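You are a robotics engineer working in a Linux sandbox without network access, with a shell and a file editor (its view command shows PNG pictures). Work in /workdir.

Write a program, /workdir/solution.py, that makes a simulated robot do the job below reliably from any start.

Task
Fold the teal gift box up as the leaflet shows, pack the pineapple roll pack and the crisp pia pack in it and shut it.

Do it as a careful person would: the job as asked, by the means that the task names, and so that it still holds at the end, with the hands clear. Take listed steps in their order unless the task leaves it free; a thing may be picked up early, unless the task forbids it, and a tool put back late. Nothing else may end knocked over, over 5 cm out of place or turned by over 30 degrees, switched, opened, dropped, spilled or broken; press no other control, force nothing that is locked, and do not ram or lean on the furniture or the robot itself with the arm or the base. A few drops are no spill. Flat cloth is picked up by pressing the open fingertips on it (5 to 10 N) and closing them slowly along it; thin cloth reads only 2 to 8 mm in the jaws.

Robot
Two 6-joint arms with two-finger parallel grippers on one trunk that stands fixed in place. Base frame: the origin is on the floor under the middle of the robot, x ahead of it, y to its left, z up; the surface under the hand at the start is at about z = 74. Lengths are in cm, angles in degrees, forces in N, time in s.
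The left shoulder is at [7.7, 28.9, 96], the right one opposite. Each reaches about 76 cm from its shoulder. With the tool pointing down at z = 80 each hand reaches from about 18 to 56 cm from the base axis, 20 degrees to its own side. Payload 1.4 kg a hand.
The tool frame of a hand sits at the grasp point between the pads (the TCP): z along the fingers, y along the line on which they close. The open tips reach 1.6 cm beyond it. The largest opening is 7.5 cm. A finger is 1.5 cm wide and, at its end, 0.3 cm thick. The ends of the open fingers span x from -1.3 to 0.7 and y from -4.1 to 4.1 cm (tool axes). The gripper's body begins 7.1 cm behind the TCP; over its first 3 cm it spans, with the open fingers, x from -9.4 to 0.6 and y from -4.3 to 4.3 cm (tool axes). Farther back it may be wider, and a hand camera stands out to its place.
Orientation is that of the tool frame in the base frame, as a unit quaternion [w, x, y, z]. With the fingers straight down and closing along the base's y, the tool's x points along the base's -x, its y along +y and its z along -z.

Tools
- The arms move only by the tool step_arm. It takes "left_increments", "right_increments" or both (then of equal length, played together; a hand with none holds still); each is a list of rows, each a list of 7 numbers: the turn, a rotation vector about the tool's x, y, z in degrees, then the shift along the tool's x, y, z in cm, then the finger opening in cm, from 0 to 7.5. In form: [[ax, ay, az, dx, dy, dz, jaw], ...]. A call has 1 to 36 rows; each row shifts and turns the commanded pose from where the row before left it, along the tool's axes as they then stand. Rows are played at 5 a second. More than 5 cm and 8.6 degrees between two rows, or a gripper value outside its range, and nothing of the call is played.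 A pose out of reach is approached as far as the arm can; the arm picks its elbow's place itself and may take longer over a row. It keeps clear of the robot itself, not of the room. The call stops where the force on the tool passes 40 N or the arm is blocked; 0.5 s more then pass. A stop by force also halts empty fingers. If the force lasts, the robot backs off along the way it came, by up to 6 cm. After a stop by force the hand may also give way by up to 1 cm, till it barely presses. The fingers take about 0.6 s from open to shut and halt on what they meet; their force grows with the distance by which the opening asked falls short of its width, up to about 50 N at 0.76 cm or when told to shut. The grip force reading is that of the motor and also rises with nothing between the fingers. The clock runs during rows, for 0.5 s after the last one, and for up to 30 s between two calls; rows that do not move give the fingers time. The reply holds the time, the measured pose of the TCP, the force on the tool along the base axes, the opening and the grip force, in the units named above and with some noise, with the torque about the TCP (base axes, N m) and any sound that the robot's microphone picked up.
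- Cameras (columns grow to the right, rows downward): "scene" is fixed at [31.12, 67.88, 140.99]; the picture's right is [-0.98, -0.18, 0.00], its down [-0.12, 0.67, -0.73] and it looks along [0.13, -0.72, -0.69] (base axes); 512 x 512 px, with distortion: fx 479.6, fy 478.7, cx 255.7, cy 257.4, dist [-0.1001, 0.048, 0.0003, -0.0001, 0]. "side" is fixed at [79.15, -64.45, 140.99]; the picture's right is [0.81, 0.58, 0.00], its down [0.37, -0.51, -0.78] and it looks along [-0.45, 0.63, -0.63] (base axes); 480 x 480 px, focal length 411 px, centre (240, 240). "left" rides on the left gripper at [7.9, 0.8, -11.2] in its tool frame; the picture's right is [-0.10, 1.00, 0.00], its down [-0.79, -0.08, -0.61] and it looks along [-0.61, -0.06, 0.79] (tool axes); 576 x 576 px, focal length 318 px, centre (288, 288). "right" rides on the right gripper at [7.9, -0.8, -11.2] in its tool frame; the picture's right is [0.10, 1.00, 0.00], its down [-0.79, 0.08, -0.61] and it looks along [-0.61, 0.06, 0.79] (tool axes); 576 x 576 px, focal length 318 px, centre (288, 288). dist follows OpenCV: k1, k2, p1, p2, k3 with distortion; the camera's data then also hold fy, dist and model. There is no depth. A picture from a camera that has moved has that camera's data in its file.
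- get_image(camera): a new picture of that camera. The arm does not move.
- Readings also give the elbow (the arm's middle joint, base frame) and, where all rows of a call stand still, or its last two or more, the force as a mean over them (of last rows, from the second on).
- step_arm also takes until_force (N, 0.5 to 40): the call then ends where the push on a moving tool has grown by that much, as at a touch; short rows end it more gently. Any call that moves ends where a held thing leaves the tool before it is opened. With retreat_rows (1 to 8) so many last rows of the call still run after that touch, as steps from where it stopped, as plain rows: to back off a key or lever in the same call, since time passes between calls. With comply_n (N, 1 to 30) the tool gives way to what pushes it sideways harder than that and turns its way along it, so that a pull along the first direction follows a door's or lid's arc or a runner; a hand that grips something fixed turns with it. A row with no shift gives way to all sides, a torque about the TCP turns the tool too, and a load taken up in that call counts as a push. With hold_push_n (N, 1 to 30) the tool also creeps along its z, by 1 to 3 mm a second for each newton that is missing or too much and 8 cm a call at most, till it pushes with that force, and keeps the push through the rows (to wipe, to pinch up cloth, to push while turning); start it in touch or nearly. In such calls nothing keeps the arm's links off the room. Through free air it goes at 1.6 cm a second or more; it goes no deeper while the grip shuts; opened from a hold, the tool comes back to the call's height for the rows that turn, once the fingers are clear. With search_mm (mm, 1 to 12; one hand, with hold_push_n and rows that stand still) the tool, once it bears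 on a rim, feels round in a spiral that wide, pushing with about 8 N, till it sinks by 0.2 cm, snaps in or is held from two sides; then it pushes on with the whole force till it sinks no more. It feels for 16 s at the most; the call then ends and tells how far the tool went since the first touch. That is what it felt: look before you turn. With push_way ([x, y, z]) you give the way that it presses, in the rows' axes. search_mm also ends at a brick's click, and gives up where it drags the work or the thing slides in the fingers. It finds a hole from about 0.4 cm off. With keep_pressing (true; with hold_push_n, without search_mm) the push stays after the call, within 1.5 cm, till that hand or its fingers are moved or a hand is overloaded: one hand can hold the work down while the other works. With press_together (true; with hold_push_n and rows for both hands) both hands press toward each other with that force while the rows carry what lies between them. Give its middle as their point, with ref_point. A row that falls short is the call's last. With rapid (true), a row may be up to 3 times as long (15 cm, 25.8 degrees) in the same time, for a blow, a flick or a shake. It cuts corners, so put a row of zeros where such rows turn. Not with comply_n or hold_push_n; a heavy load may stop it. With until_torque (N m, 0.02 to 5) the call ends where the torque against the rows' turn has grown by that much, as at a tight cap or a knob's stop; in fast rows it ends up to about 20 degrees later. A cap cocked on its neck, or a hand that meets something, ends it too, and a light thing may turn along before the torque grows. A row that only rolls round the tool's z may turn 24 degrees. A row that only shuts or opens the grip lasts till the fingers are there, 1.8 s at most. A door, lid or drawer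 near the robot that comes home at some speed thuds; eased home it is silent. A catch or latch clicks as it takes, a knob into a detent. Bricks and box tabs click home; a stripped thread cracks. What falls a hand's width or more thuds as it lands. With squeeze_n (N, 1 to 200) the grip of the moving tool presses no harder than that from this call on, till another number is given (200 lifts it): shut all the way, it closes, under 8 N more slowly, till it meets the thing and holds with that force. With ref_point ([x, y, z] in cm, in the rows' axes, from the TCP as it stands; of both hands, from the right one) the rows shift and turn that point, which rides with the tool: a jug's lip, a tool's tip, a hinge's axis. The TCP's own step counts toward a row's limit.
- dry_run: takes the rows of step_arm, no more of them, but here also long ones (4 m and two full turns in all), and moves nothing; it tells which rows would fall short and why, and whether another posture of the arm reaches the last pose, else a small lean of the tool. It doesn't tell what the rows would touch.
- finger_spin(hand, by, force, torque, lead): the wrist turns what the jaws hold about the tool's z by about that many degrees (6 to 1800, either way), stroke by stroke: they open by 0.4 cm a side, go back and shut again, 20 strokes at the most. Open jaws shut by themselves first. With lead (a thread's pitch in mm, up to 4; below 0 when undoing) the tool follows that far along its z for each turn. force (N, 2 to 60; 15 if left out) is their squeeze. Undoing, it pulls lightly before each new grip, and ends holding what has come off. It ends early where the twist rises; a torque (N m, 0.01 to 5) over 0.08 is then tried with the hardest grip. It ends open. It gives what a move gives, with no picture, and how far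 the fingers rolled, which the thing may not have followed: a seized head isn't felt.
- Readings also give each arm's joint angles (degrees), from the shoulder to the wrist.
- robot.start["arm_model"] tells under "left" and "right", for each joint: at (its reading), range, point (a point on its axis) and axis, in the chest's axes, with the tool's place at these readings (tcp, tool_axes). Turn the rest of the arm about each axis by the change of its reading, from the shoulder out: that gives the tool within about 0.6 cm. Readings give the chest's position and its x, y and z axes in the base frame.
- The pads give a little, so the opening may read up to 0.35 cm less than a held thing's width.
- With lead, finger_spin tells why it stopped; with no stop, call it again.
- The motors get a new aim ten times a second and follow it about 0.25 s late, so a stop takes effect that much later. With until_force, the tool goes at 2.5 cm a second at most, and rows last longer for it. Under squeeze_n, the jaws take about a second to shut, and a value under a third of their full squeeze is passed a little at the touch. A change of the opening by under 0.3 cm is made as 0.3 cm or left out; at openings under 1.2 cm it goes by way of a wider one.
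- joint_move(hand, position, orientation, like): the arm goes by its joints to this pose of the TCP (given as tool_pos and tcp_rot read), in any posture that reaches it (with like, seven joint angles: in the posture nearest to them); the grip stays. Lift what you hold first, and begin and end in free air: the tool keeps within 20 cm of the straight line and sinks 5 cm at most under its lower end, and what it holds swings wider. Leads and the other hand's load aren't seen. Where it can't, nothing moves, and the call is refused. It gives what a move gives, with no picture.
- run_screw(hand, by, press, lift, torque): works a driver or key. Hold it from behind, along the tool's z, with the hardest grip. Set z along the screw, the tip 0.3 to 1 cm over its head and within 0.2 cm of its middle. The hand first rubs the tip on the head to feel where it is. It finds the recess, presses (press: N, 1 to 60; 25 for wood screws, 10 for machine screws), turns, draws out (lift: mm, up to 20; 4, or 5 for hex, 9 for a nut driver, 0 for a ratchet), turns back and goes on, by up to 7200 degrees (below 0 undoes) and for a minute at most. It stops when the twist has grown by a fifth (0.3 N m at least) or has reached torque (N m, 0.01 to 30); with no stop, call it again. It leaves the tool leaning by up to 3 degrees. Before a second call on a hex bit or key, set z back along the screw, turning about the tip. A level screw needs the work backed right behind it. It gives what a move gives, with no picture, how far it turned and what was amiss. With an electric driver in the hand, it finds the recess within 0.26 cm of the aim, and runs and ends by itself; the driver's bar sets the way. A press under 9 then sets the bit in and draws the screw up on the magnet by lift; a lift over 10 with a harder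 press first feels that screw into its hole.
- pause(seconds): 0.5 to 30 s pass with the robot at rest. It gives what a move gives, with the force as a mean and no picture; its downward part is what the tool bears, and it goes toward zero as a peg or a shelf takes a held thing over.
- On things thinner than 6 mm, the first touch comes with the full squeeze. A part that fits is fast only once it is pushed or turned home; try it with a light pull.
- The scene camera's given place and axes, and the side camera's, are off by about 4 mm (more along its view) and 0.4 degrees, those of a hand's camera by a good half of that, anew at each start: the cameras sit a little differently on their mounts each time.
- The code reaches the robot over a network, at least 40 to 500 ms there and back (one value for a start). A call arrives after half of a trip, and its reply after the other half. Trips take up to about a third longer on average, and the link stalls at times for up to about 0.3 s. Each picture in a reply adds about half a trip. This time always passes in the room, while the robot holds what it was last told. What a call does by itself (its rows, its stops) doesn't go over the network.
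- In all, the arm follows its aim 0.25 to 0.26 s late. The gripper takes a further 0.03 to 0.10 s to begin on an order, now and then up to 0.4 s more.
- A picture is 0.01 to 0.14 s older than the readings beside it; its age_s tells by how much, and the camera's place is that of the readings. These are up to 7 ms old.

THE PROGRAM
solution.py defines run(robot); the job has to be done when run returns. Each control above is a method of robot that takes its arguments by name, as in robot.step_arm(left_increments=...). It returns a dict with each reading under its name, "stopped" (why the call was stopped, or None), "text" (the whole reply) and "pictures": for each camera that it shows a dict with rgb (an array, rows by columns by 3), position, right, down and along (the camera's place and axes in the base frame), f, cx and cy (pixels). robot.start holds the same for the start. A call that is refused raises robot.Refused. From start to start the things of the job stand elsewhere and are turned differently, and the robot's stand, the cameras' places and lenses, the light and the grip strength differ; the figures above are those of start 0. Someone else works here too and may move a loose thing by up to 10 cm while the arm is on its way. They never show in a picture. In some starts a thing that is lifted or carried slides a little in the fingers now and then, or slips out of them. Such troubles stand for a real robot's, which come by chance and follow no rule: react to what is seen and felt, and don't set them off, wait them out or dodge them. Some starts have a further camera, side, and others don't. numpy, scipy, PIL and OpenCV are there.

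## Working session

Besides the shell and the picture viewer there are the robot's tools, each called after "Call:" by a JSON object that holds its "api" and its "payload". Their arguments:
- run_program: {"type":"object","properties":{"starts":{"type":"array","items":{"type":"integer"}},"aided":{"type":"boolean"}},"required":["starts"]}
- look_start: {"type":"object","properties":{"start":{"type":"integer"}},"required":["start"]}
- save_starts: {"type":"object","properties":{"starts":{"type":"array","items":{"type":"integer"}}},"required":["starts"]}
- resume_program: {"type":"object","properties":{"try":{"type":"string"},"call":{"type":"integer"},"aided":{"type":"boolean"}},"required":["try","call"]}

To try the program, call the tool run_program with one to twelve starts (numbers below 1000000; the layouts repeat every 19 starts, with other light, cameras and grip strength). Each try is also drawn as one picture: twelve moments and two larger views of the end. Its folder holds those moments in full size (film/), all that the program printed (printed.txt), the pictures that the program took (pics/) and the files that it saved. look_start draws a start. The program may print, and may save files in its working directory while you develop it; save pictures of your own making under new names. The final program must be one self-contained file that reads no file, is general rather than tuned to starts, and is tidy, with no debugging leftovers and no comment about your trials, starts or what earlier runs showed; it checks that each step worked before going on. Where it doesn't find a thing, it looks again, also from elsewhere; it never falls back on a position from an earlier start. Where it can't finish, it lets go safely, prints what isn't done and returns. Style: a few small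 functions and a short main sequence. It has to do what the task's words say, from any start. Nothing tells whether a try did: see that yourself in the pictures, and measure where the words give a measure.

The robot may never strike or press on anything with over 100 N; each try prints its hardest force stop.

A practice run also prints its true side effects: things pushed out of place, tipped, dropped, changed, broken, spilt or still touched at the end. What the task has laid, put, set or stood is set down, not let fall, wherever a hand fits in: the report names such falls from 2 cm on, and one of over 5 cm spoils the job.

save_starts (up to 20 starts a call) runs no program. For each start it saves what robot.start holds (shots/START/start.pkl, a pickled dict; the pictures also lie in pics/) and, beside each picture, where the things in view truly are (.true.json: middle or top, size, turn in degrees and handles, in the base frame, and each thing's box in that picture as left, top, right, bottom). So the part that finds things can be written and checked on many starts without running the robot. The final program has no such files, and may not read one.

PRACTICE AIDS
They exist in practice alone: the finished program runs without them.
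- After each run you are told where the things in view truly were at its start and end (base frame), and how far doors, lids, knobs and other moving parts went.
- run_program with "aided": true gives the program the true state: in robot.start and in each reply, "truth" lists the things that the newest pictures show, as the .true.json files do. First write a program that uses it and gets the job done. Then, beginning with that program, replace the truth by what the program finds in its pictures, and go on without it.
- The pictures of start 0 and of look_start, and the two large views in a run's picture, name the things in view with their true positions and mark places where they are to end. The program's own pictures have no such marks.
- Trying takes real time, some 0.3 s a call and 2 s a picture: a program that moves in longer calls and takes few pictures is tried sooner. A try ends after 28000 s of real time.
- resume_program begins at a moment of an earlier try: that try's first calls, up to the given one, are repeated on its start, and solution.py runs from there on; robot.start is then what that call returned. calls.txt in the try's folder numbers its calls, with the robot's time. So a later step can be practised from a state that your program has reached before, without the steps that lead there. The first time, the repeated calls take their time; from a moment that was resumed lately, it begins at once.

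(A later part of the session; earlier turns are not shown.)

```bash
cd /workdir; cat dev/sight.py
```

```text
from model import *
from scipy.ndimage import map_coordinates
from scipy.spatial import cKDTree

FOLDS = list(PANELS)[1:]
FINGER = np.array([(.55, 4.49, -1), (.55, 4.03, 1.55), (.55, 3.76, 1.6), (-.3, 3.74, 1.6), (-2, 3.74, -.3)])
PACK_CORNERS = np.mgrid[-5:6:10, -2.6:3:5.2, 0:2:1.8].reshape(3, -1).T
SLIDE = {'x': 1.2, 'y': 1.2, 'yaw': 4}
SHRINK = 3


def twist(numbers):
    return frame(turn(numbers[3:6], 1), numbers[:3])


def place(x, y, yaw):
    return frame(turn(EZ, yaw), (x, y, TABLE))


def along_outline(corners, spacing):
    """Evenly spaced points of a line through the corners, and the way that it runs at each."""
    points, ways = [], []
    for a, b in zip(corners, corners[1:]):
        count = int(np.linalg.norm(b - a) / spacing) + 1
        points += [a + (b - a) * (i + .5) / count for i in range(count)]
        ways += count * [(b - a) / np.linalg.norm(b - a)]
    return np.array(points), np.array(ways)


RIMS = [along_outline(np.array([(x, y, CARD / 2) for x, y in outline + outline[:1]]), .7) for *_, outline in PANELS.values()]
RIM, RIM_WAY = map(np.vstack, zip(*RIMS))
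RIM_PANEL = np.repeat(np.arange(len(RIMS)), [len(points) for points, _ in RIMS])


def box_rims(box, folds):
    """The points along all panels' rims, with the rims' ways and the panels' normals there."""
    poses = np.array([box @ panel_pose(name, folds) for name in PANELS])[RIM_PANEL]
    points, ways = (np.einsum('nij,nj->ni', poses[:, :3, :3], vectors) for vectors in (RIM, RIM_WAY))
    return points + poses[:, :3, 3], ways, poses[:, :3, 2]


def sample(image, pixels):
    return map_coordinates(image, [pixels[..., 1], pixels[..., 0]], order=1, output=float)


def square_to(ways):
    return ways[:, ::-1] * [1, -1] / (np.linalg.norm(ways, axis=1, keepdims=True) + 1e-9)


class View:
    """A picture with its camera."""

    def __init__(self, camera, picture):
        self.camera, self.lens = camera, picture
        axes = np.array([picture['right'], picture['down'], picture['along']]).T
        self.given = self.pose = frame(Rotation.from_matrix(axes).as_matrix(), picture['position'])
        self.red, self.green, self.blue = cv2.GaussianBlur(picture['rgb'].astype(np.float32), (0, 0), .7).transpose(2, 0, 1) + 8

    def project(self, points, pose=None):
        """Pixels and depths of points."""
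        pose, lens = self.pose if pose is None else pose, self.lens
        local = (points - pose[:3, 3]) @ pose[:3, :3]
        rays = local[..., :2] / np.maximum(local[..., 2:], .5)
        if 'dist' in lens:
            radius = np.minimum((rays ** 2).sum(-1, keepdims=True), 1)
            rays = rays * (1 + lens['dist'][0] * radius + lens['dist'][1] * radius ** 2)
        return rays * (lens['f'], lens.get('fy', lens['f'])) + (lens['cx'] - .5, lens['cy'] - .5), local[..., 2]

    def sort_pixels(self, hiding):
        """Tell card (1) from what lies beside it (-1); the dark hands, and what is round the hiding points, are neither (0)."""
        teal = (self.green > 1.43 * self.red) & (self.blue < 1.3 * self.green)
        teal = cv2.morphologyEx(teal.astype(np.uint8), cv2.MORPH_OPEN, np.ones((3, 3)))
        self.clear = (np.maximum(self.red, self.green) > 78).astype(np.uint8)
        for pixel, depth in zip(*self.project(hiding)):
            if depth > 7:
                cv2.circle(self.clear, pixel.astype(int), int(5.5 * self.lens['f'] / depth), 0, -1)
        self.evidence = np.where(teal, 1, -1. * self.clear).astype(np.float32)
        self.coarse = cv2.resize(self.evidence, None, fx=1 / SHRINK, fy=1 / SHRINK, interpolation=cv2.INTER_AREA)
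        self.trace_edges(teal)

    def trace_edges(self, teal):
        """Where the card ends against something other than the robot, finer than a pixel."""
        contours = [line[:, 0] for line in cv2.findContours(teal, cv2.RETR_LIST, cv2.CHAIN_APPROX_NONE)[0] if len(line) > 30]
        points = np.vstack(contours + [np.zeros((1, 2))])
        normals = square_to(np.vstack([np.roll(line, 3, 0) - np.roll(line, -3, 0) for line in contours] + [np.zeros((1, 2))]))
        across = points[:, None] + normals[:, None] * np.arange(-3, 7.1, .5)[:, None]
        red, green = sample(self.red, across) + 1e-6, sample(self.green, across)
        tint = green - red * (green[:, 14:].sum(1) / red[:, 14:].sum(1))[:, None]
        share = np.clip(tint[:, 1:14] / np.maximum(tint[:, :2].mean(1, keepdims=True), 1), 0, 1)
        keep = (sample(self.clear, across[:, 17]) > .5) & (tint[:, :2].mean(1) > .25 * green[:, :2].mean(1))
        self.edges = np.c_[points + normals * (share.sum(1, keepdims=True) / 2 - 2.75), normals][keep]

    def faces(self, rims, pose=None):
        """Pixels and depths of the rims of those faces of the card that are turned to the camera."""
        points, _, normals = rims
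        eye = (self.pose if pose is None else pose)[:3, 3]
        side = np.sign(((eye - points) * normals).sum(1, keepdims=True))
        return *self.project(points + side * normals * CARD / 2, pose), side

    def paint(self, pixels, shrink=1):
        mask = np.zeros((self.coarse if shrink > 1 else self.evidence).shape, np.uint8)
        corners = (((pixels + .5) / shrink - .5) * 8).astype(np.int32)
        for number in range(len(PANELS)):
            cv2.fillPoly(mask, [corners[RIM_PANEL == number]], 1, shift=3)
        return mask

    def covered(self, rims):
        """The evidence that a box of this shape covers, in square cm."""
        pixels, depths, _ = self.faces(rims)
        return self.coarse[self.paint(pixels, SHRINK) > 0] * (SHRINK * np.abs(depths).mean() / self.lens['f']) ** 2

    def silhouette(self, rims):
        """The rim points that lie on the box's outline in the picture: numbers, pixels, outward normals and depths."""
        pixels, depths, side = self.faces(rims)
        normals = side * square_to(self.faces((rims[0] + .01 * rims[1], *rims[1:]))[0] - pixels)
        mask, size = self.paint(pixels), np.array(self.evidence.shape[::-1])
        covered = sample(mask, pixels[:, None] + normals[:, None] * np.array([-3, -1.5, 2.5, 5, 8])[:, None]) > .5
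        shown = (covered == [1, 1, 0, 0, 0]).all(1) & (depths > 5) & ((pixels > 8) & (pixels < size - 8)).all(1)
        return np.flatnonzero(shown), pixels[shown], normals[shown], depths[shown]

    def match(self, rims, reach):
        """Pair points of the box's outline with the nearest edges that run alike."""
        numbers, pixels, normals, depths = self.silhouette(rims)
        scale = np.array([1, 1, 1.5 * reach, 1.5 * reach])
        distances, nearest = cKDTree(self.edges * scale).query(np.c_[pixels, normals] * scale)
        near = distances < reach
        return numbers[near], self.edges[nearest[near], :2], normals[near], np.hypot(1, .12 * self.lens['f'] / depths[near])


def finger_mount(views, mount):
    """Correct a hand camera's place on the gripper by where it sees the open fingers."""
    light = np.log(np.percentile([view.green for view in views], 70, axis=0))
    points, ways = along_outline(FINGER, .15)
    points, ways = np.r_[points, points * (1, -1, 1)], np.r_[ways, ways * (-1, 1, -1)]
    normals = square_to(views[0].project(points + .01 * ways, mount)[0] - views[0].project(points, mount)[0])
    grid = np.mgrid[-5:6, -5:6, -5:6].reshape(3, -1).T
    for step in .12, .03:
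        pixels = views[0].project(points - step * grid[:, None], mount)[0]
        contrast = np.minimum(sample(light, pixels - 1.5 * normals) - sample(light, pixels + 1.5 * normals), .7)
        mount = frame(origin=step * grid[contrast.sum(1).argmax()]) @ mount
    return mount


class Box:
    """What is known of the box's place and creases and of the cameras' errors: a mean and its covariance."""
    ARM_ERROR = [1, .5, .6, 4, 2, 2.5, 1.8, .5, .4] + 3 * [.13] + 3 * [.22]
    STAND_ERROR = 3 * [.5] + 3 * [.45] + 3 * [0] + 3 * [.04] + 3 * [.03]

    def __init__(self, robot, hands):
        self.robot, self.hands = robot, {hand.side: hand for hand in hands}
        self.cameras = list(robot.start['pictures'])
        self.mounts = {side: np.linalg.inv(hand.reading) @ View(side, robot.start['pictures'][side]).given for side, hand in self.hands.items()}
        self.given_mounts = dict(self.mounts)
        self.names = ['x', 'y', 'yaw', *FOLDS, *[(camera, i) for camera in self.cameras for i in range(15)]]
        self.prior = np.hstack([np.zeros(3 + len(FOLDS))] + [self.ARM_ERROR if camera in self.hands else self.STAND_ERROR for camera in self.cameras])
        self.state, self.covariance = np.zeros(len(self.names)), np.diag(self.prior ** 2)
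        self.views, self.fixed, self.filled = [], set(), False

    def __getitem__(self, name):
        return self.state[self.names.index(name)]

    def spread(self, name):
        i = self.names.index(name)
        return np.sqrt(self.covariance[i, i])

    def doubt(self, name, spread, expected=None):
        """Forget what was seen of a number, which is now thought to be about as expected."""
        i = self.names.index(name)
        self.covariance[i] = self.covariance[:, i] = 0
        self.covariance[i, i] = spread ** 2
        self.state[i] = self.state[i] if expected is None else expected

    def fix(self, folds):
        """These creases are locked from now on."""
        self.fixed |= set(folds)
        for name, angle in folds.items():
            self.doubt(name, 0, angle)

    @property
    def pose(self):
        return place(*self.state[:3])

    @property
    def folds(self):
        return dict(zip(FOLDS, self.state[3:]))

    def height(self, name):
        """How high the middle of a panel stands over the table."""
        return apply(panel_pose(name, self.folds), (*np.mean(PANELS[name][3], 0), CARD / 2))[2]

    def holds(self, pose):
        """Whether a place lies over the box's base."""
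        return (np.abs(np.linalg.inv(self.pose) @ pose)[:2, 3] < (6, 8)).all()

    def rims(self, state):
        return box_rims(place(*state[:3]), dict(zip(FOLDS, state[3:])))

    def camera_pose(self, view, state):
        error, slop = np.split(state[self.names.index((view.camera, 0)):][:15], [9])
        if view.camera in self.hands:
            return self.hands[view.camera].true_pose(view.joints, error) @ self.mounts[view.camera] @ twist(slop)
        return view.given @ twist(error) @ twist(slop)

    def view(self, camera, picture=None):
        view = View(camera, picture or self.robot.get_image(camera=camera)['pictures'][camera])
        if camera in self.hands:
            hand = self.hands[camera]
            view.joints = hand.invert(view.given @ np.linalg.inv(self.given_mounts[camera]), hand.joints)[0]
        strain = 4 if camera in self.hands and self.hands[camera].push.any() else 1
        for i in range(9, 15):
            self.doubt((camera, i), strain * self.prior[self.names.index((camera, i))], 0)
        view.pose = self.camera_pose(view, self.state)
        contents = [apply(self.pose, (0, 0, 2))] if self.filled else []
        view.sort_pixels(np.vstack([hand.links() for side, hand in self.hands.items() if side != camera] + contents))
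        return view

    def search(self, views, reach, sweep):
        """Try places and turns of the box all about, and take the one that covers the most card."""
        for view in views:
            view.pose = self.camera_pose(view, self.state)
        inner = box_rims(np.eye(4), self.folds)[0]
        inner = np.vstack([.7 * inner[RIM_PANEL == i] + .3 * inner[RIM_PANEL == i].mean(0) for i in range(len(PANELS))])[::5]
        for step, reach, sweep in (2.5, reach, sweep), (.8, 3, 12):
            shifts = np.mgrid[-reach:reach + .1:step, -reach:reach + .1:step, 0:1].reshape(3, -1).T
            turns, scores = np.arange(-sweep, sweep + 1, 4 * step), []
            for yaw in turns:
                points = apply(place(*self.state[:3] + (0, 0, yaw)), inner) + shifts[:, None]
                scores.append(sum(sample(view.coarse, view.project(points)[0] / SHRINK).sum(1) for view in views))
            best_turn, best_shift = np.unravel_index(np.argmax(scores), np.shape(scores))
            self.state[:3] += (*shifts[best_shift, :2], turns[best_turn])

    def scan(self, views):
        """A rough fit by area, one doubtful number after the other."""
        spreads = np.sqrt(np.diag(self.covariance))
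        doubtful = [i for i in np.argsort(-spreads) if i < 3 + len(FOLDS) and spreads[i] > (.5 if i < 2 else 2 if i == 2 else 5)]

        def merit(state):
            rims = self.rims(state)
            return sum(view.covered(rims).sum() for view in views) - (((state - self.state)[doubtful] / spreads[doubtful]) ** 2).sum() / 2

        state = self.state.copy()
        for steps in np.linspace(-3, 3, 9), np.linspace(-1.2, 1.2, 7), np.linspace(-.4, .4, 5):
            for i in doubtful:
                state = max(state + np.outer(steps * spreads[i], np.eye(len(state))[i]), key=merit)
        return state

    def offsets(self, views, matches, state):
        """How far each matched point of the outline lies outside its edge, in units of the edge's noise."""
        rims = self.rims(state)
        return np.hstack([((view.faces([part[numbers] for part in rims], self.camera_pose(view, state))[0] - edges) * normals).sum(1) / noise
                          for view, (numbers, edges, normals, noise) in zip(views, matches)])

    def fit(self, views, reaches=(16, 10, 6, 4, 3)):
        """Weigh the pictures' edges against what was known before."""
        live = np.flatnonzero(np.diag(self.covariance) > 0)
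        known, state = np.linalg.inv(self.covariance[np.ix_(live, live)]), self.scan(views)
        for reach in reaches:
            rims = self.rims(state)
            for view in views:
                view.pose = self.camera_pose(view, state)
            matches = [view.match(rims, reach) for view in views]
            offsets = self.offsets(views, matches, state)
            slope = np.array([self.offsets(views, matches, state + .01 * unit) - offsets for unit in np.eye(len(state))[live]]).T / .01
            change = np.zeros(len(live))
            for _ in range(6):
                weighted = slope.T * .25 / (1 + ((offsets + slope @ change) / (reach / 5)) ** 2)
                information = weighted @ slope + known
                change = -np.linalg.solve(information, weighted @ offsets + known @ (state - self.state)[live])
            state[live] += change
        self.state, self.covariance[np.ix_(live, live)] = state, np.linalg.inv(information)

    def cover(self, state):
        rims = self.rims(state)
        return sum(view.covered(rims).sum() for view in self.views)

    def fits(self):
        """Whether the box covers card, and little else, in the last pictures."""
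        evidence = np.hstack([view.covered(self.rims(self.state)) for view in self.views])
        return evidence.sum() > max(.7 * np.abs(evidence).sum(), 60)

    def photograph(self, cameras=None):
        self.views = [self.view(camera) for camera in cameras or self.cameras]

    def look(self, expected=None, loose=1., creep=2., reaches=(16, 10, 6, 4, 3), cameras=None):
        """Measure the box anew. It may have slid, its creases may have crept, and some should now be as expected."""
        self.photograph(cameras)
        expected = expected or {}
        for name in set(FOLDS) - self.fixed:
            self.doubt(name, 15 if name in expected else creep, expected.get(name))
        for name, spread in SLIDE.items() if loose else ():
            self.doubt(name, loose * spread, expected.get(name))
        before = self.state.copy(), self.covariance.copy()
        self.fit(self.views, reaches)
        if not self.fits():
            near = self.state, self.covariance
            self.state, self.covariance = before
            self.search(self.views, 12.5, 40)
            for name, spread in SLIDE.items():
                self.doubt(name, spread)
            self.fit(self.views, reaches)
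            if self.cover(self.state) < self.cover(near[0]) + 20:
                self.state, self.covariance = near

    def measure(self, name):
        """Check the angle of a flap that may stand before other card, by the bare brown of its cut edge."""
        points, ways = along_outline(np.array([(x, y, CARD / 2) for x, y in PANELS[name][3]]), .4)
        across = points[:, None] + np.cross(ways, EZ)[:, None] * np.array([.8, .3, .15, 0, -.15, -.3])[:, None]

        def brown(view, angle):
            pixels = view.project(apply(self.pose @ panel_pose(name, {**self.folds, name: angle}), across))[0]
            tint = sample(view.red, pixels) / np.maximum(sample(view.green, pixels), 1)
            return np.clip(tint[:, 1:].max(1) - tint[:, 0] - .06, 0, .2) @ (sample(view.evidence, pixels[:, 0]) > .5)

        best = max(range(-25, 125, 3), key=lambda angle: sum(brown(view, angle) for view in self.views))
        if abs(best - self[name]) > 10:
            self.doubt(name, 3, best)

    def calibrate_hands(self, final=False):
        """Hand what is known of the arms' errors over to them."""
        for side, hand in self.hands.items():
            hand.error = np.array([self[side, i] for i in range(9)])
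            hand.goal = hand.true_pose(hand.aim)
            for i in range(9 * final):
                self.doubt((side, i), 0)


def pack_evidence(view, colour):
    """Where a picture shows a pack of this colour (1), card that may hide it (a little under 0), or something else (-1)."""
    warm, purple = view.red / view.green, view.red * view.blue / view.green ** 2
    shown = (purple < .75) & (warm > .92) if colour == 'yellow' else (purple > 1.3) & (warm > 1.3)
    shown = cv2.medianBlur(shown.astype(np.uint8), 3)
    evidence = np.minimum(view.evidence, -.4 * view.evidence)
    for contour in cv2.findContours(shown, cv2.RETR_EXTERNAL, cv2.CHAIN_APPROX_SIMPLE)[0]:
        cv2.fillConvexPoly(evidence, cv2.convexHull(contour), 1)
    return evidence


def pack_cover(views, evidences, pose):
    """The evidence that a pack at this pose covers, in square cm; near views count for more."""
    covered = []
    for view, evidence in zip(views, evidences):
        pixels, depths = view.project(apply(pose, PACK_CORNERS))
        mask = cv2.fillConvexPoly(np.zeros(evidence.shape, np.uint8), cv2.convexHull((8 * pixels).astype(np.int32)), 1, shift=3)
        covered.append(evidence[mask > 0] * (depths.min() > 3) * 25 * depths.mean() / view.lens['f'] ** 2)
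    return np.hstack(covered)


def fit_pack(views, colour, pose, freedom=(5, 0, 1), least=.6):
    """Shift and turn a pack's pose until it fits the pictures; None if they do not show it there."""
    evidences = [pack_evidence(view, colour) for view in views]
    for step in 2, 1, .6, .3, .15, .07:
        for unit in np.diag([.5, .5, .5, 5, 5, 12])[list(freedom)]:
            trials = [pose @ twist(count * step * unit) for count in (0, -1, 1, -2, 2, -3, 3)]
            pose = max(trials, key=lambda trial: pack_cover(views, evidences, trial).sum())
    covered = pack_cover(views, evidences, pose)
    return pose if covered.sum() > max(least * np.abs(covered).sum(), 6) else None


def find_pack(views, colour):
    """The pose of a pack that lies somewhere on the table, or None."""
    grid = np.mgrid[14:72:1., -62:63:1., TABLE + 1:TABLE + 2].transpose(1, 2, 3, 0)[:, :, 0]
    votes = sum(sample(np.maximum(pack_evidence(view, colour), -.3), view.project(grid)[0]) for view in views)
    x, y, _ = grid.reshape(-1, 3)[cv2.GaussianBlur(votes, (0, 0), 2).argmax()]
    return fit_pack(views, colour, place(x, y, 0), least=.45)
```

```bash
cd /workdir; sed -n 1,330p dev/job.py
```

```text
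from sight import *
from contextlib import suppress

PACKS = {'yellow': 'pineapple roll pack', 'red': 'crisp pia pack'}
PACK_GRIP = {'yellow': 4.6, 'red': 5.1}
SURVEY = [((-70, 15, -30), (38, 22, 9)), ((-50, 50, -45), (32, 12, 9)), ((-10, 55, -15), (40, 14, 11)),
          ((10, -10, -15), (40, 14, 17)), ((-80, 0, 0), (46, 22, 17)), ((-80, 50, 45), (42, 20, 13))]

EAR_WAYS = {  # x, y, z, heading, pitch, lean
    'back': [(9, 12.1, 2.6, -90, 57, 0), (5.7, 12.1, 2.6, -90, 57, 0), (3.8, 11.4, 2.6, -85, 55, 5), (2.5, 10, 2.7, -75, 52, 5),
             (2.2, 8.2, 2.7, -65, 50, 5), (2.5, 6.4, 2.5, -55, 50, 5), (3.4, 5.2, 2.2, -45, 50, 5)],
    'front': [(-9, 12.2, 1.3, -90, 48, 22), (-5.6, 12.2, 1.3, -90, 48, 22), (-4, 11.6, 1.8, -90, 48, 18), (-2.9, 10.2, 2.6, -90, 50, 10),
              (-2.6, 8.3, 2.9, -90, 50, 3), (-3, 6.4, 2.7, -90, 50, 0), (-4, 5.1, 2.3, -90, 50, 0)]}
SIDE_RISE = [  # y, z, lean, opening, inward force, upward force
    (17.2, 3.3, 45, 0, .8, .5), (15.8, 5.6, 45, 0, .6, .6), (13.8, 7.5, 42, 3.5, .7, .5), (11.4, 8.8, 42, 6, .8, .2),
    (8.6, 9.3, 42, 6.5, 1, -.2), (6.25, 9.05, 42, 6.5, 1.2, -.8)]
SIDE_ROLL = [(5.1, 8.3, 38, 6, 1.1, -1.6), (4.25, 7.1, 28, 5.6, .4, -2), (3.8, 5.4, 18, 5.3, -.3, -2.2), (4.15, 3.35, 8, 4.65, 0, -2),
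             (4.85, 2.15, 3, 3.9, 0, -1.5), (5.7, 1.6, 0, 3, 0, -1)]
LATCHED = {'outer': 89.6, 'top': 81, 'inner': 98.5, 'front ear': 90, 'back ear': 90}
WING_WAY = [  # x, y, heading, lean
    (8.6, 11.1, -90, 0), (5.6, 11.1, -90, 0), (3.7, 10.6, -85, 5), (2.6, 9.3, -75, 5),
    (2.4, 7.4, -65, 5), (2.7, 5.6, -55, 5), (3.3, 4.7, -50, 5), (4.15, 4.1, -45, 5)]
LID_WAYS = [  # lid, tuck, lean, opening
    [(4, 104, -27, 6.2), (7, 112, -27, 4.9), (12, 120, -25, 4.4)],
    [(23, 120, -14, 4.4), (35, 120, -2, 4.4)],
    [(45, 120, 8, 4.4), (54, 120, 17, 4.4)],
    [(62, 120, 25, 4.4), (69, 114, 31, 4.4)]]


def sided(hand, point, heading, pitch, lean=0, aside=0.):
    """A pose that is given for the left hand, mirrored for the right."""
    return hand_at(np.multiply(point, (1, hand.sign, 1)), attitude(hand.sign * heading, pitch, hand.sign * lean), hand.sign * aside)


def pinch(hand, x, y, slant, off=0.):
    """The tool pose, on the flat blank, that takes a panel by its faces from the hand's side and the blank's end."""
    end, out, cosine, sine = np.sign(x) * EX, hand.sign * EY, np.cos(np.radians(slant)), np.sin(np.radians(slant))
    along, across = -cosine * end - sine * out, cosine * out - sine * end
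    return hand_at((x, hand.sign * y, CARD / 2 + off), np.c_[across, np.cross(along, across), along])


def crease(length, angle):
    """The moment in N cm that bends a crease of this length to an angle."""
    return .022 * length * min(angle, .37 * angle + 8.2)


def easiest(hand, options, poses):
    """The first option whose poses the arm reaches with ease, or else the one that it reaches best."""
    return max(options, key=lambda option: min(5, *map(hand.leeway, poses(option))))


def rest_pose(hand):
    return sided(hand, (34, 25, TABLE + 23), -65, 35)


def withdraw(*hands):
    play({hand: hand.plan(moved(hand.goal, z=max(TABLE + 15 - hand.goal[2, 3], 0)), rest_pose(hand), jaw=[hand.jaw, OPEN], step=4, rest=3)
          for hand in hands}, squeeze_n=200)


def clamp(hand, panel, squeeze):
    hand.grip(0, squeeze)
    if hand.width < .08:
        raise Trouble(f'the {panel} is not between the fingers')


def back_off(hand):
    """Let go where the hand stands and leave along the fingers; then take up the arm's command as it is."""
    hand.rebase()
    here = hand.goal
    for pose in here, moved(here @ frame(origin=-4 * EZ), z=2):
        with suppress(Trouble):
            hand.move(pose, jaw=min(hand.width + 1.5, OPEN), rest=3)
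    with suppress(Trouble):
        withdraw(hand)
        hand.move(hand.goal, rest=3)
    if hand.lag() > .7:
        hand.aim, hand.goal = hand.joints, hand.true_pose()
        hand.sent = hand.order()


def insist(box, task, done, action, *hands, tries=4):
    """Repeat an action of these hands until the pictures show that it has worked."""
    for _ in range(tries):
        if done():
            return
        try:
            action(box, *hands)
        except Trouble as trouble:
            print(f'Trouble while trying to {task}: {trouble}')
            for hand in hands:
                back_off(hand)
            box.look({name: angle for name, angle in box.folds.items() if angle > 8}, loose=1.5)
    if not done():
        raise Trouble(f'could not {task}')


def survey(box, *hands):
    """Find the blank, and learn from pictures of it where the hands and cameras truly are."""
    first = [box.view(camera, picture) for camera, picture in box.robot.start['pictures'].items()]
    play({hand: hand.plan(rest_pose(hand), jaw=OPEN, step=4, rest=3) for hand in hands})
    box.photograph()
    for side in box.hands:
        box.mounts[side] = finger_mount([view for view in first + box.views if view.camera == side], box.given_mounts[side])
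    box.state[:3] = 38, 0, 0
    box.search(first + box.views, 25, 180)
    box.look(loose=1.5, creep=0, reaches=(40, 25, 16, 10, 6, 4, 3))
    if not box.fits():
        raise Trouble('the blank is not to be seen')
    middle = np.clip(apply(box.pose, 5 * EX)[1], -9, 9)
    for angles, point in SURVEY:
        play({hand: hand.plan(moved(sided(hand, point, *angles), y=middle, z=TABLE), step=4, rest=5) for hand in hands})
        box.look(loose=0, creep=0, reaches=(25, 16, 10, 6, 4, 3), cameras=box.hands)
        box.calibrate_hands()
    box.calibrate_hands(final=True)
    withdraw(*hands)


def seek_pack(box, colour):
    """Where a pack lies on the table. If it does not show, the hands look for it on their sides."""
    for point in None, (36, 32, 18), (48, 28, 18), (28, 42, 18):
        if point:
            play({hand: hand.plan(moved(sided(hand, point, 0, 15), z=TABLE), step=4, rest=3) for hand in box.hands.values()})
        box.photograph()
        pack = find_pack(box.views, colour)
        if pack is not None:
            return pack
    raise Trouble(f'the {PACKS[colour]} is not to be seen')


def pack_grip(pack, height, pitch=31, lean=0):
    return pack @ hand_at((-1.4, 0, height), attitude(0, pitch, lean))


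def grip_gently(hand, width):
    """Close to a set width. The fingers go by whole millimetres, and would go on if they then stood wider than asked."""
    for aim in width, width - .1:
        hand.grip(5.8, rest=2)
        hand.grip(hand.width - round(hand.width - aim, 1) + .038, rest=2)
        if hand.squeeze > .9:
            return True
    return False


def take_pack(box, hand, colour, pack, leans):
    """Grip a pack across its width, at the first pitch and lean that the arm reaches. Gives the tool's pose on the pack."""
    for _ in range(4):
        grips = [(end, lean) for lean in leans for end in (pack, pack @ frame(turn(EZ, 180)))]
        pack, lean = easiest(hand, grips, lambda grip: [pack_grip(grip[0], z, *grip[1]) for z in (.5, 9)])
        hand.move(moved(hand.goal, z=max(TABLE + 10 - hand.goal[2, 3], 0)), pack_grip(pack, 10, *lean), pack_grip(pack, 4, *lean), jaw=OPEN, squeeze=200)
        hand.settle(.2, 2)
        box.photograph([hand.side])
        seen = fit_pack(box.views, colour, pack)
        if seen is not None and gap(seen, pack)[0] < 2 and gap(seen, pack)[1] < 15:
            hand.move(pack_grip(seen, 3.5, *lean), pack_grip(seen, .5, *lean), step=1.5)
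            hand.settle(.3, 1)
            if grip_gently(hand, PACK_GRIP[colour]):
                return hand_at(apply(np.linalg.inv(seen), hand.tip()) * (1, 0, 1), attitude(0, *lean))
            hand.grip(OPEN)
        hand.move(pack_grip(pack, 12, *lean))
        pack = seek_pack(box, colour)
    raise Trouble(f'cannot grip the {PACKS[colour]}')


def park_packs(box, left, right):
    """Lay the packs to either side, out of the way of the folding."""
    packs = {colour: seek_pack(box, colour) for colour in PACKS}
    for hand, colour in zip((right, left), sorted(packs, key=lambda colour: packs[colour][1, 3])):
        spot = place(38, 40 * hand.sign, 0)

        def parked():
            packs[colour] = seek_pack(box, colour)
            return gap(packs[colour], spot)[0] < 2.5 and abs(packs[colour][1, 0]) < .4

        def park(box, hand):
            grasp = take_pack(box, hand, colour, packs[colour], [(pitch, lean) for lean in (0, 12, -12) for pitch in (31, 15, 42, 0)])
            hand.move(moved(hand.goal, z=1.4), moved(spot @ grasp, z=1.4))
            hand.move(moved(spot @ grasp, z=-.1), step=.5, push=-EZ)
            hand.grip(OPEN)
            withdraw(hand)

        insist(box, f'lay the {PACKS[colour]} aside', parked, park, hand)


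def shift_blank(box, *hands):
    """Draw the flat blank square before the robot, with the fingertips as pegs in the notches behind the back ears."""
    def peg(hand, pose, y, z):
        point = apply(pose, (12.3 + .4 * (y - 9), hand.sign * y, z))
        ahead, aside, _ = point - hand.pivots[0]
        return hand_at(point, attitude(np.degrees(np.arctan2(aside, ahead)), np.interp(np.hypot(ahead, aside), (38, 60), (22, 46))))

    def skim(hand, pose, y):
        """A fingertip that is pushed ahead would dig in, so it goes a little higher."""
        way = (peg(hand, pose, y, 0) - hand.goal)[:2, 3]
        ahead = way @ hand.goal[:2, 2] / np.linalg.norm(way) / np.linalg.norm(hand.goal[:2, 2])
        return hand.plan(peg(hand, pose, y, lift[hand] + .35 * max(ahead, 0)), step=.7)

    play({hand: hand.plan(peg(hand, box.pose, 11, 8), jaw=0, rest=3) for hand in hands})
    box.look()
    start, lift = box.pose, dict.fromkeys(hands, -.2)
    goal = place(np.clip(min(apply(start, [(12.2, 8.7, 0), (12.2, -8.7, 0)])[:, 0]) - 12.7, 28.5, 35), 0, 0)
    play({hand: hand.plan(peg(hand, start, 11, 6), peg(hand, start, 11, 1.2))
          + hand.plan(peg(hand, start, 11, -.5), step=.4, rest=3) for hand in hands})
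    for hand in hands:
        hand.level(TABLE)
    length = max(gap(peg(hand, start, 8.7, 0), peg(hand, goal, 8.7, 0))[0] for hand in hands)
    for stop in [(start, 9.9)] + [(blend(start, goal, share), 8.7) for share in np.linspace(0, 1 + .5 / length, int(length / 1.5) + 2)]:
        play({hand: skim(hand, *stop) for hand in hands})
        for hand in hands:
            lift[hand] = max(lift[hand] + .8 * (TABLE + .12 - hand.tip()[2]) + .2 * max(hand.lag() - 1.2, 0), -.6)
    play({hand: hand.plan(peg(hand, goal, 9.5, .8), peg(hand, goal, 10.5, 8), rest=3) for hand in hands})
    withdraw(*hands)
    box.look(dict(x=goal[0, 3], y=0, yaw=0))


def pry(box, hand, flap, edge, out, heading, pitch, top, least):
    """Lift a flat flap to a height: one finger stands behind its crease while the other draws its edge up."""
    side, foot = np.sign(turn(EZ, heading) @ EY @ out), np.array([*edge, CARD]) + out * (.7 - OPEN)
    pitch = easiest(hand, pitch + np.arange(0, 16, 5),
                    lambda pitch: [box.pose @ hand_at(foot, attitude(heading, pitch, side * lift), -side * 3.4) for lift in (-6, top)])

    def at(z, lift, width=OPEN):
        return box.pose @ hand_at(foot + z * EZ, attitude(heading, pitch, side * lift), -side * width / 2)

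    def lever(box, hand):
        hand.move(at(7, -1.5), jaw=OPEN, squeeze=200, rest=3)
        box.look()
        hand.move(at(5, -1.5), at(1.2, -1.5))
        hand.settle()
        hand.move(at(.1, -1.5), at(0, -1.5), push=[-3 * EZ, -25 * EZ], step=.5)
        hand.move(at(0, 1.5, 6.8), push=-25 * EZ, jaw=0, swing=.5, squeeze=4)
        hand.move(at(0, top, 6.7), push=-25 * EZ, swing=3, squeeze=8)
        hand.move(at(.2, top, 6.6), at(2, top), at(8, top / 2), jaw=OPEN, squeeze=200, rest=3)
        box.look({flap: max(box[flap], 14)})

    insist(box, f'lift the {flap} flap', lambda: box.height(flap) > least, lever, hand, tries=6)
    withdraw(hand)


def pry_front(box):
    hand = box.hands['left' if box['yaw'] > 4 else 'right']
    pry(box, hand, 'front', (-11.85, 3.5 * hand.sign), -EX, -90 * hand.sign, 15, 38, 1.7)


def set_up(box, left, right):
    """Bring the blank within reach. If its front may then overhang the table, that is lifted first."""
    box.look(creep=0)
    if box['x'] > 37:
        pry_front(box)
    insist(box, 'slide the blank into place', lambda: 27.5 < box['x'] < 36.3 and abs(box['y']) < 2.5 and abs(box['yaw']) < 7,
           shift_blank, left, right, tries=6)


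def lift_back(box, hand, helper):
    """Slip a finger under the raised wing and lift the lid, and the back wall with it, while the helper holds the base."""
    def at(wall, y, x=15.75, z=-.1, lid=0):
        return box.pose @ hand_at(apply(panel_pose('lid', {'back': wall, 'lid': lid}), (x, y, z)), attitude(0, max(10 - wall / 5, 0), -55))

    def hold(z):
        return box.pose @ hand_at((-1.8, -4, z), attitude(80, 30))

    helper.move(hold(7), hold(1.3), jaw=6)
    helper.settle(.4, 1)
    helper.move(hold(.4), hold(.2), push=[-3 * EZ, -15 * EZ], step=.5, rest=3)
    box.look()
    hand.move(at(0, 13.2, 16.25, 7.3), at(0, 13.2, 16.25, 1.3), jaw=0)
    hand.move(at(0, 13, 16.25, .4), step=.5)
    hand.settle()
    hand.move(at(0, 11, 16.25, .4), at(0, 9.8, 16.25, 1.15), at(0, 8.5, 15.95, .85), at(0, 7.2, z=.45), push=-2 * EY, step=.5)
    walls = 8, 15, 22, 32, 42, 55, 68, 80, 92
    forces = [turn(EY, -wall) @ EZ * (crease(16, wall) + 9 * np.cos(np.radians(wall))) / 9.9 - 2 * EY for wall in walls]
    hand.move(*[at(wall, 6.8, lid=wall / 7) for wall in walls], push=forces, step=1)
    hand.settle(.6, 1)
    hand.move(at(75, 6.8), at(55, 7), at(38, 7.3), at(36, 10, z=-.85), at(36, 14, z=-.85))
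    helper.move(hold(.6), hold(7))
    withdraw(hand, helper)
    box.look({'back': 40, 'left wing': 20})


def lid_grip(hand, pose, wall, y=5.5, off=0., slant=63):
    return pose @ panel_pose('lid', {'back': wall}) @ pinch(hand, 17.2, y, slant, off)


def carry(box, hand, x, within=(1.3, 5)):
    """Slide the box by its lid until it stands square at this distance before the robot."""
    def at(pose, wall, *where):
        return hand_at(apply(lid_grip(hand, pose, wall, *where), TIP), lid_grip(hand, pose, max(wall, 60), slant=58 if x > 40 else 66)[:3, :3])

    def slide(box, hand):
        wall = box['back'] + .45 * box['lid']
        lift = .09 * max(60 - wall, 0)
        hand.move(at(box.pose, wall, 13.5, 1), jaw=6.5, squeeze=200)
        hand.move(at(box.pose, wall, 5.5, 1), at(box.pose, wall, 5.5, lift), step=1.5)
        hand.settle(.3, 1)
        clamp(hand, 'lid', 40)
        hand.move(at(goal, 88 if x > 40 else wall, 5.5, lift), step=1)
        hand.settle(.2, 2)
        hand.grip(6.5)
        hand.move(at(goal, wall + 3), at(goal, wall + 3, 13.5), step=1.5)
        withdraw(hand)
        box.look({'x': x, 'y': 0, 'yaw': 0, 'back': wall, 'left wing': 12, 'lid': 2})

    goal = place(x, 0, 0)
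    insist(box, 'move the box into reach', lambda: np.less(gap(box.pose, goal), within).all(), slide, hand)


def lift_flaps(box, left, right):
    """Get every panel that has to be taken hold of off the table."""
    def lift(box, *hands):
        pry(box, left, 'left wing', (18.3, 12.35), EY, 0, 30, 38, .65)
        lift_back(box, *hands)

    insist(box, 'lift the back wall', lambda: box['back'] > 30, lift, left, right)
    carry(box, left, 35.7)
    pry_front(box)
    for hand in right, left:
        pry(box, hand, hand.side + ' inner', (1, 20.9 * hand.sign), hand.sign * EY, 0, 15, 42, .75)


def twist_wall(box, hand, wall, grip, bend, least, leave):
    """Take a wall by its ear and hold it bent far over, until it stays standing."""
    ear = f'{hand.side} {wall} ear'

    def at(angle, out=0., sink=0., bent=None):
        bent = np.interp(angle, (40, 90, 157), (bend, 0, -22)) if bent is None else bent
        return moved(pose @ panel_pose(ear, {wall: angle, ear: bent}) @ moved(grip, y=hand.sign * out), z=-sink)

    def near(out):
        return hand_at(apply(at(max(box[wall], 27), out, bent=box[ear]), TIP), at(first)[:3, :3])
```

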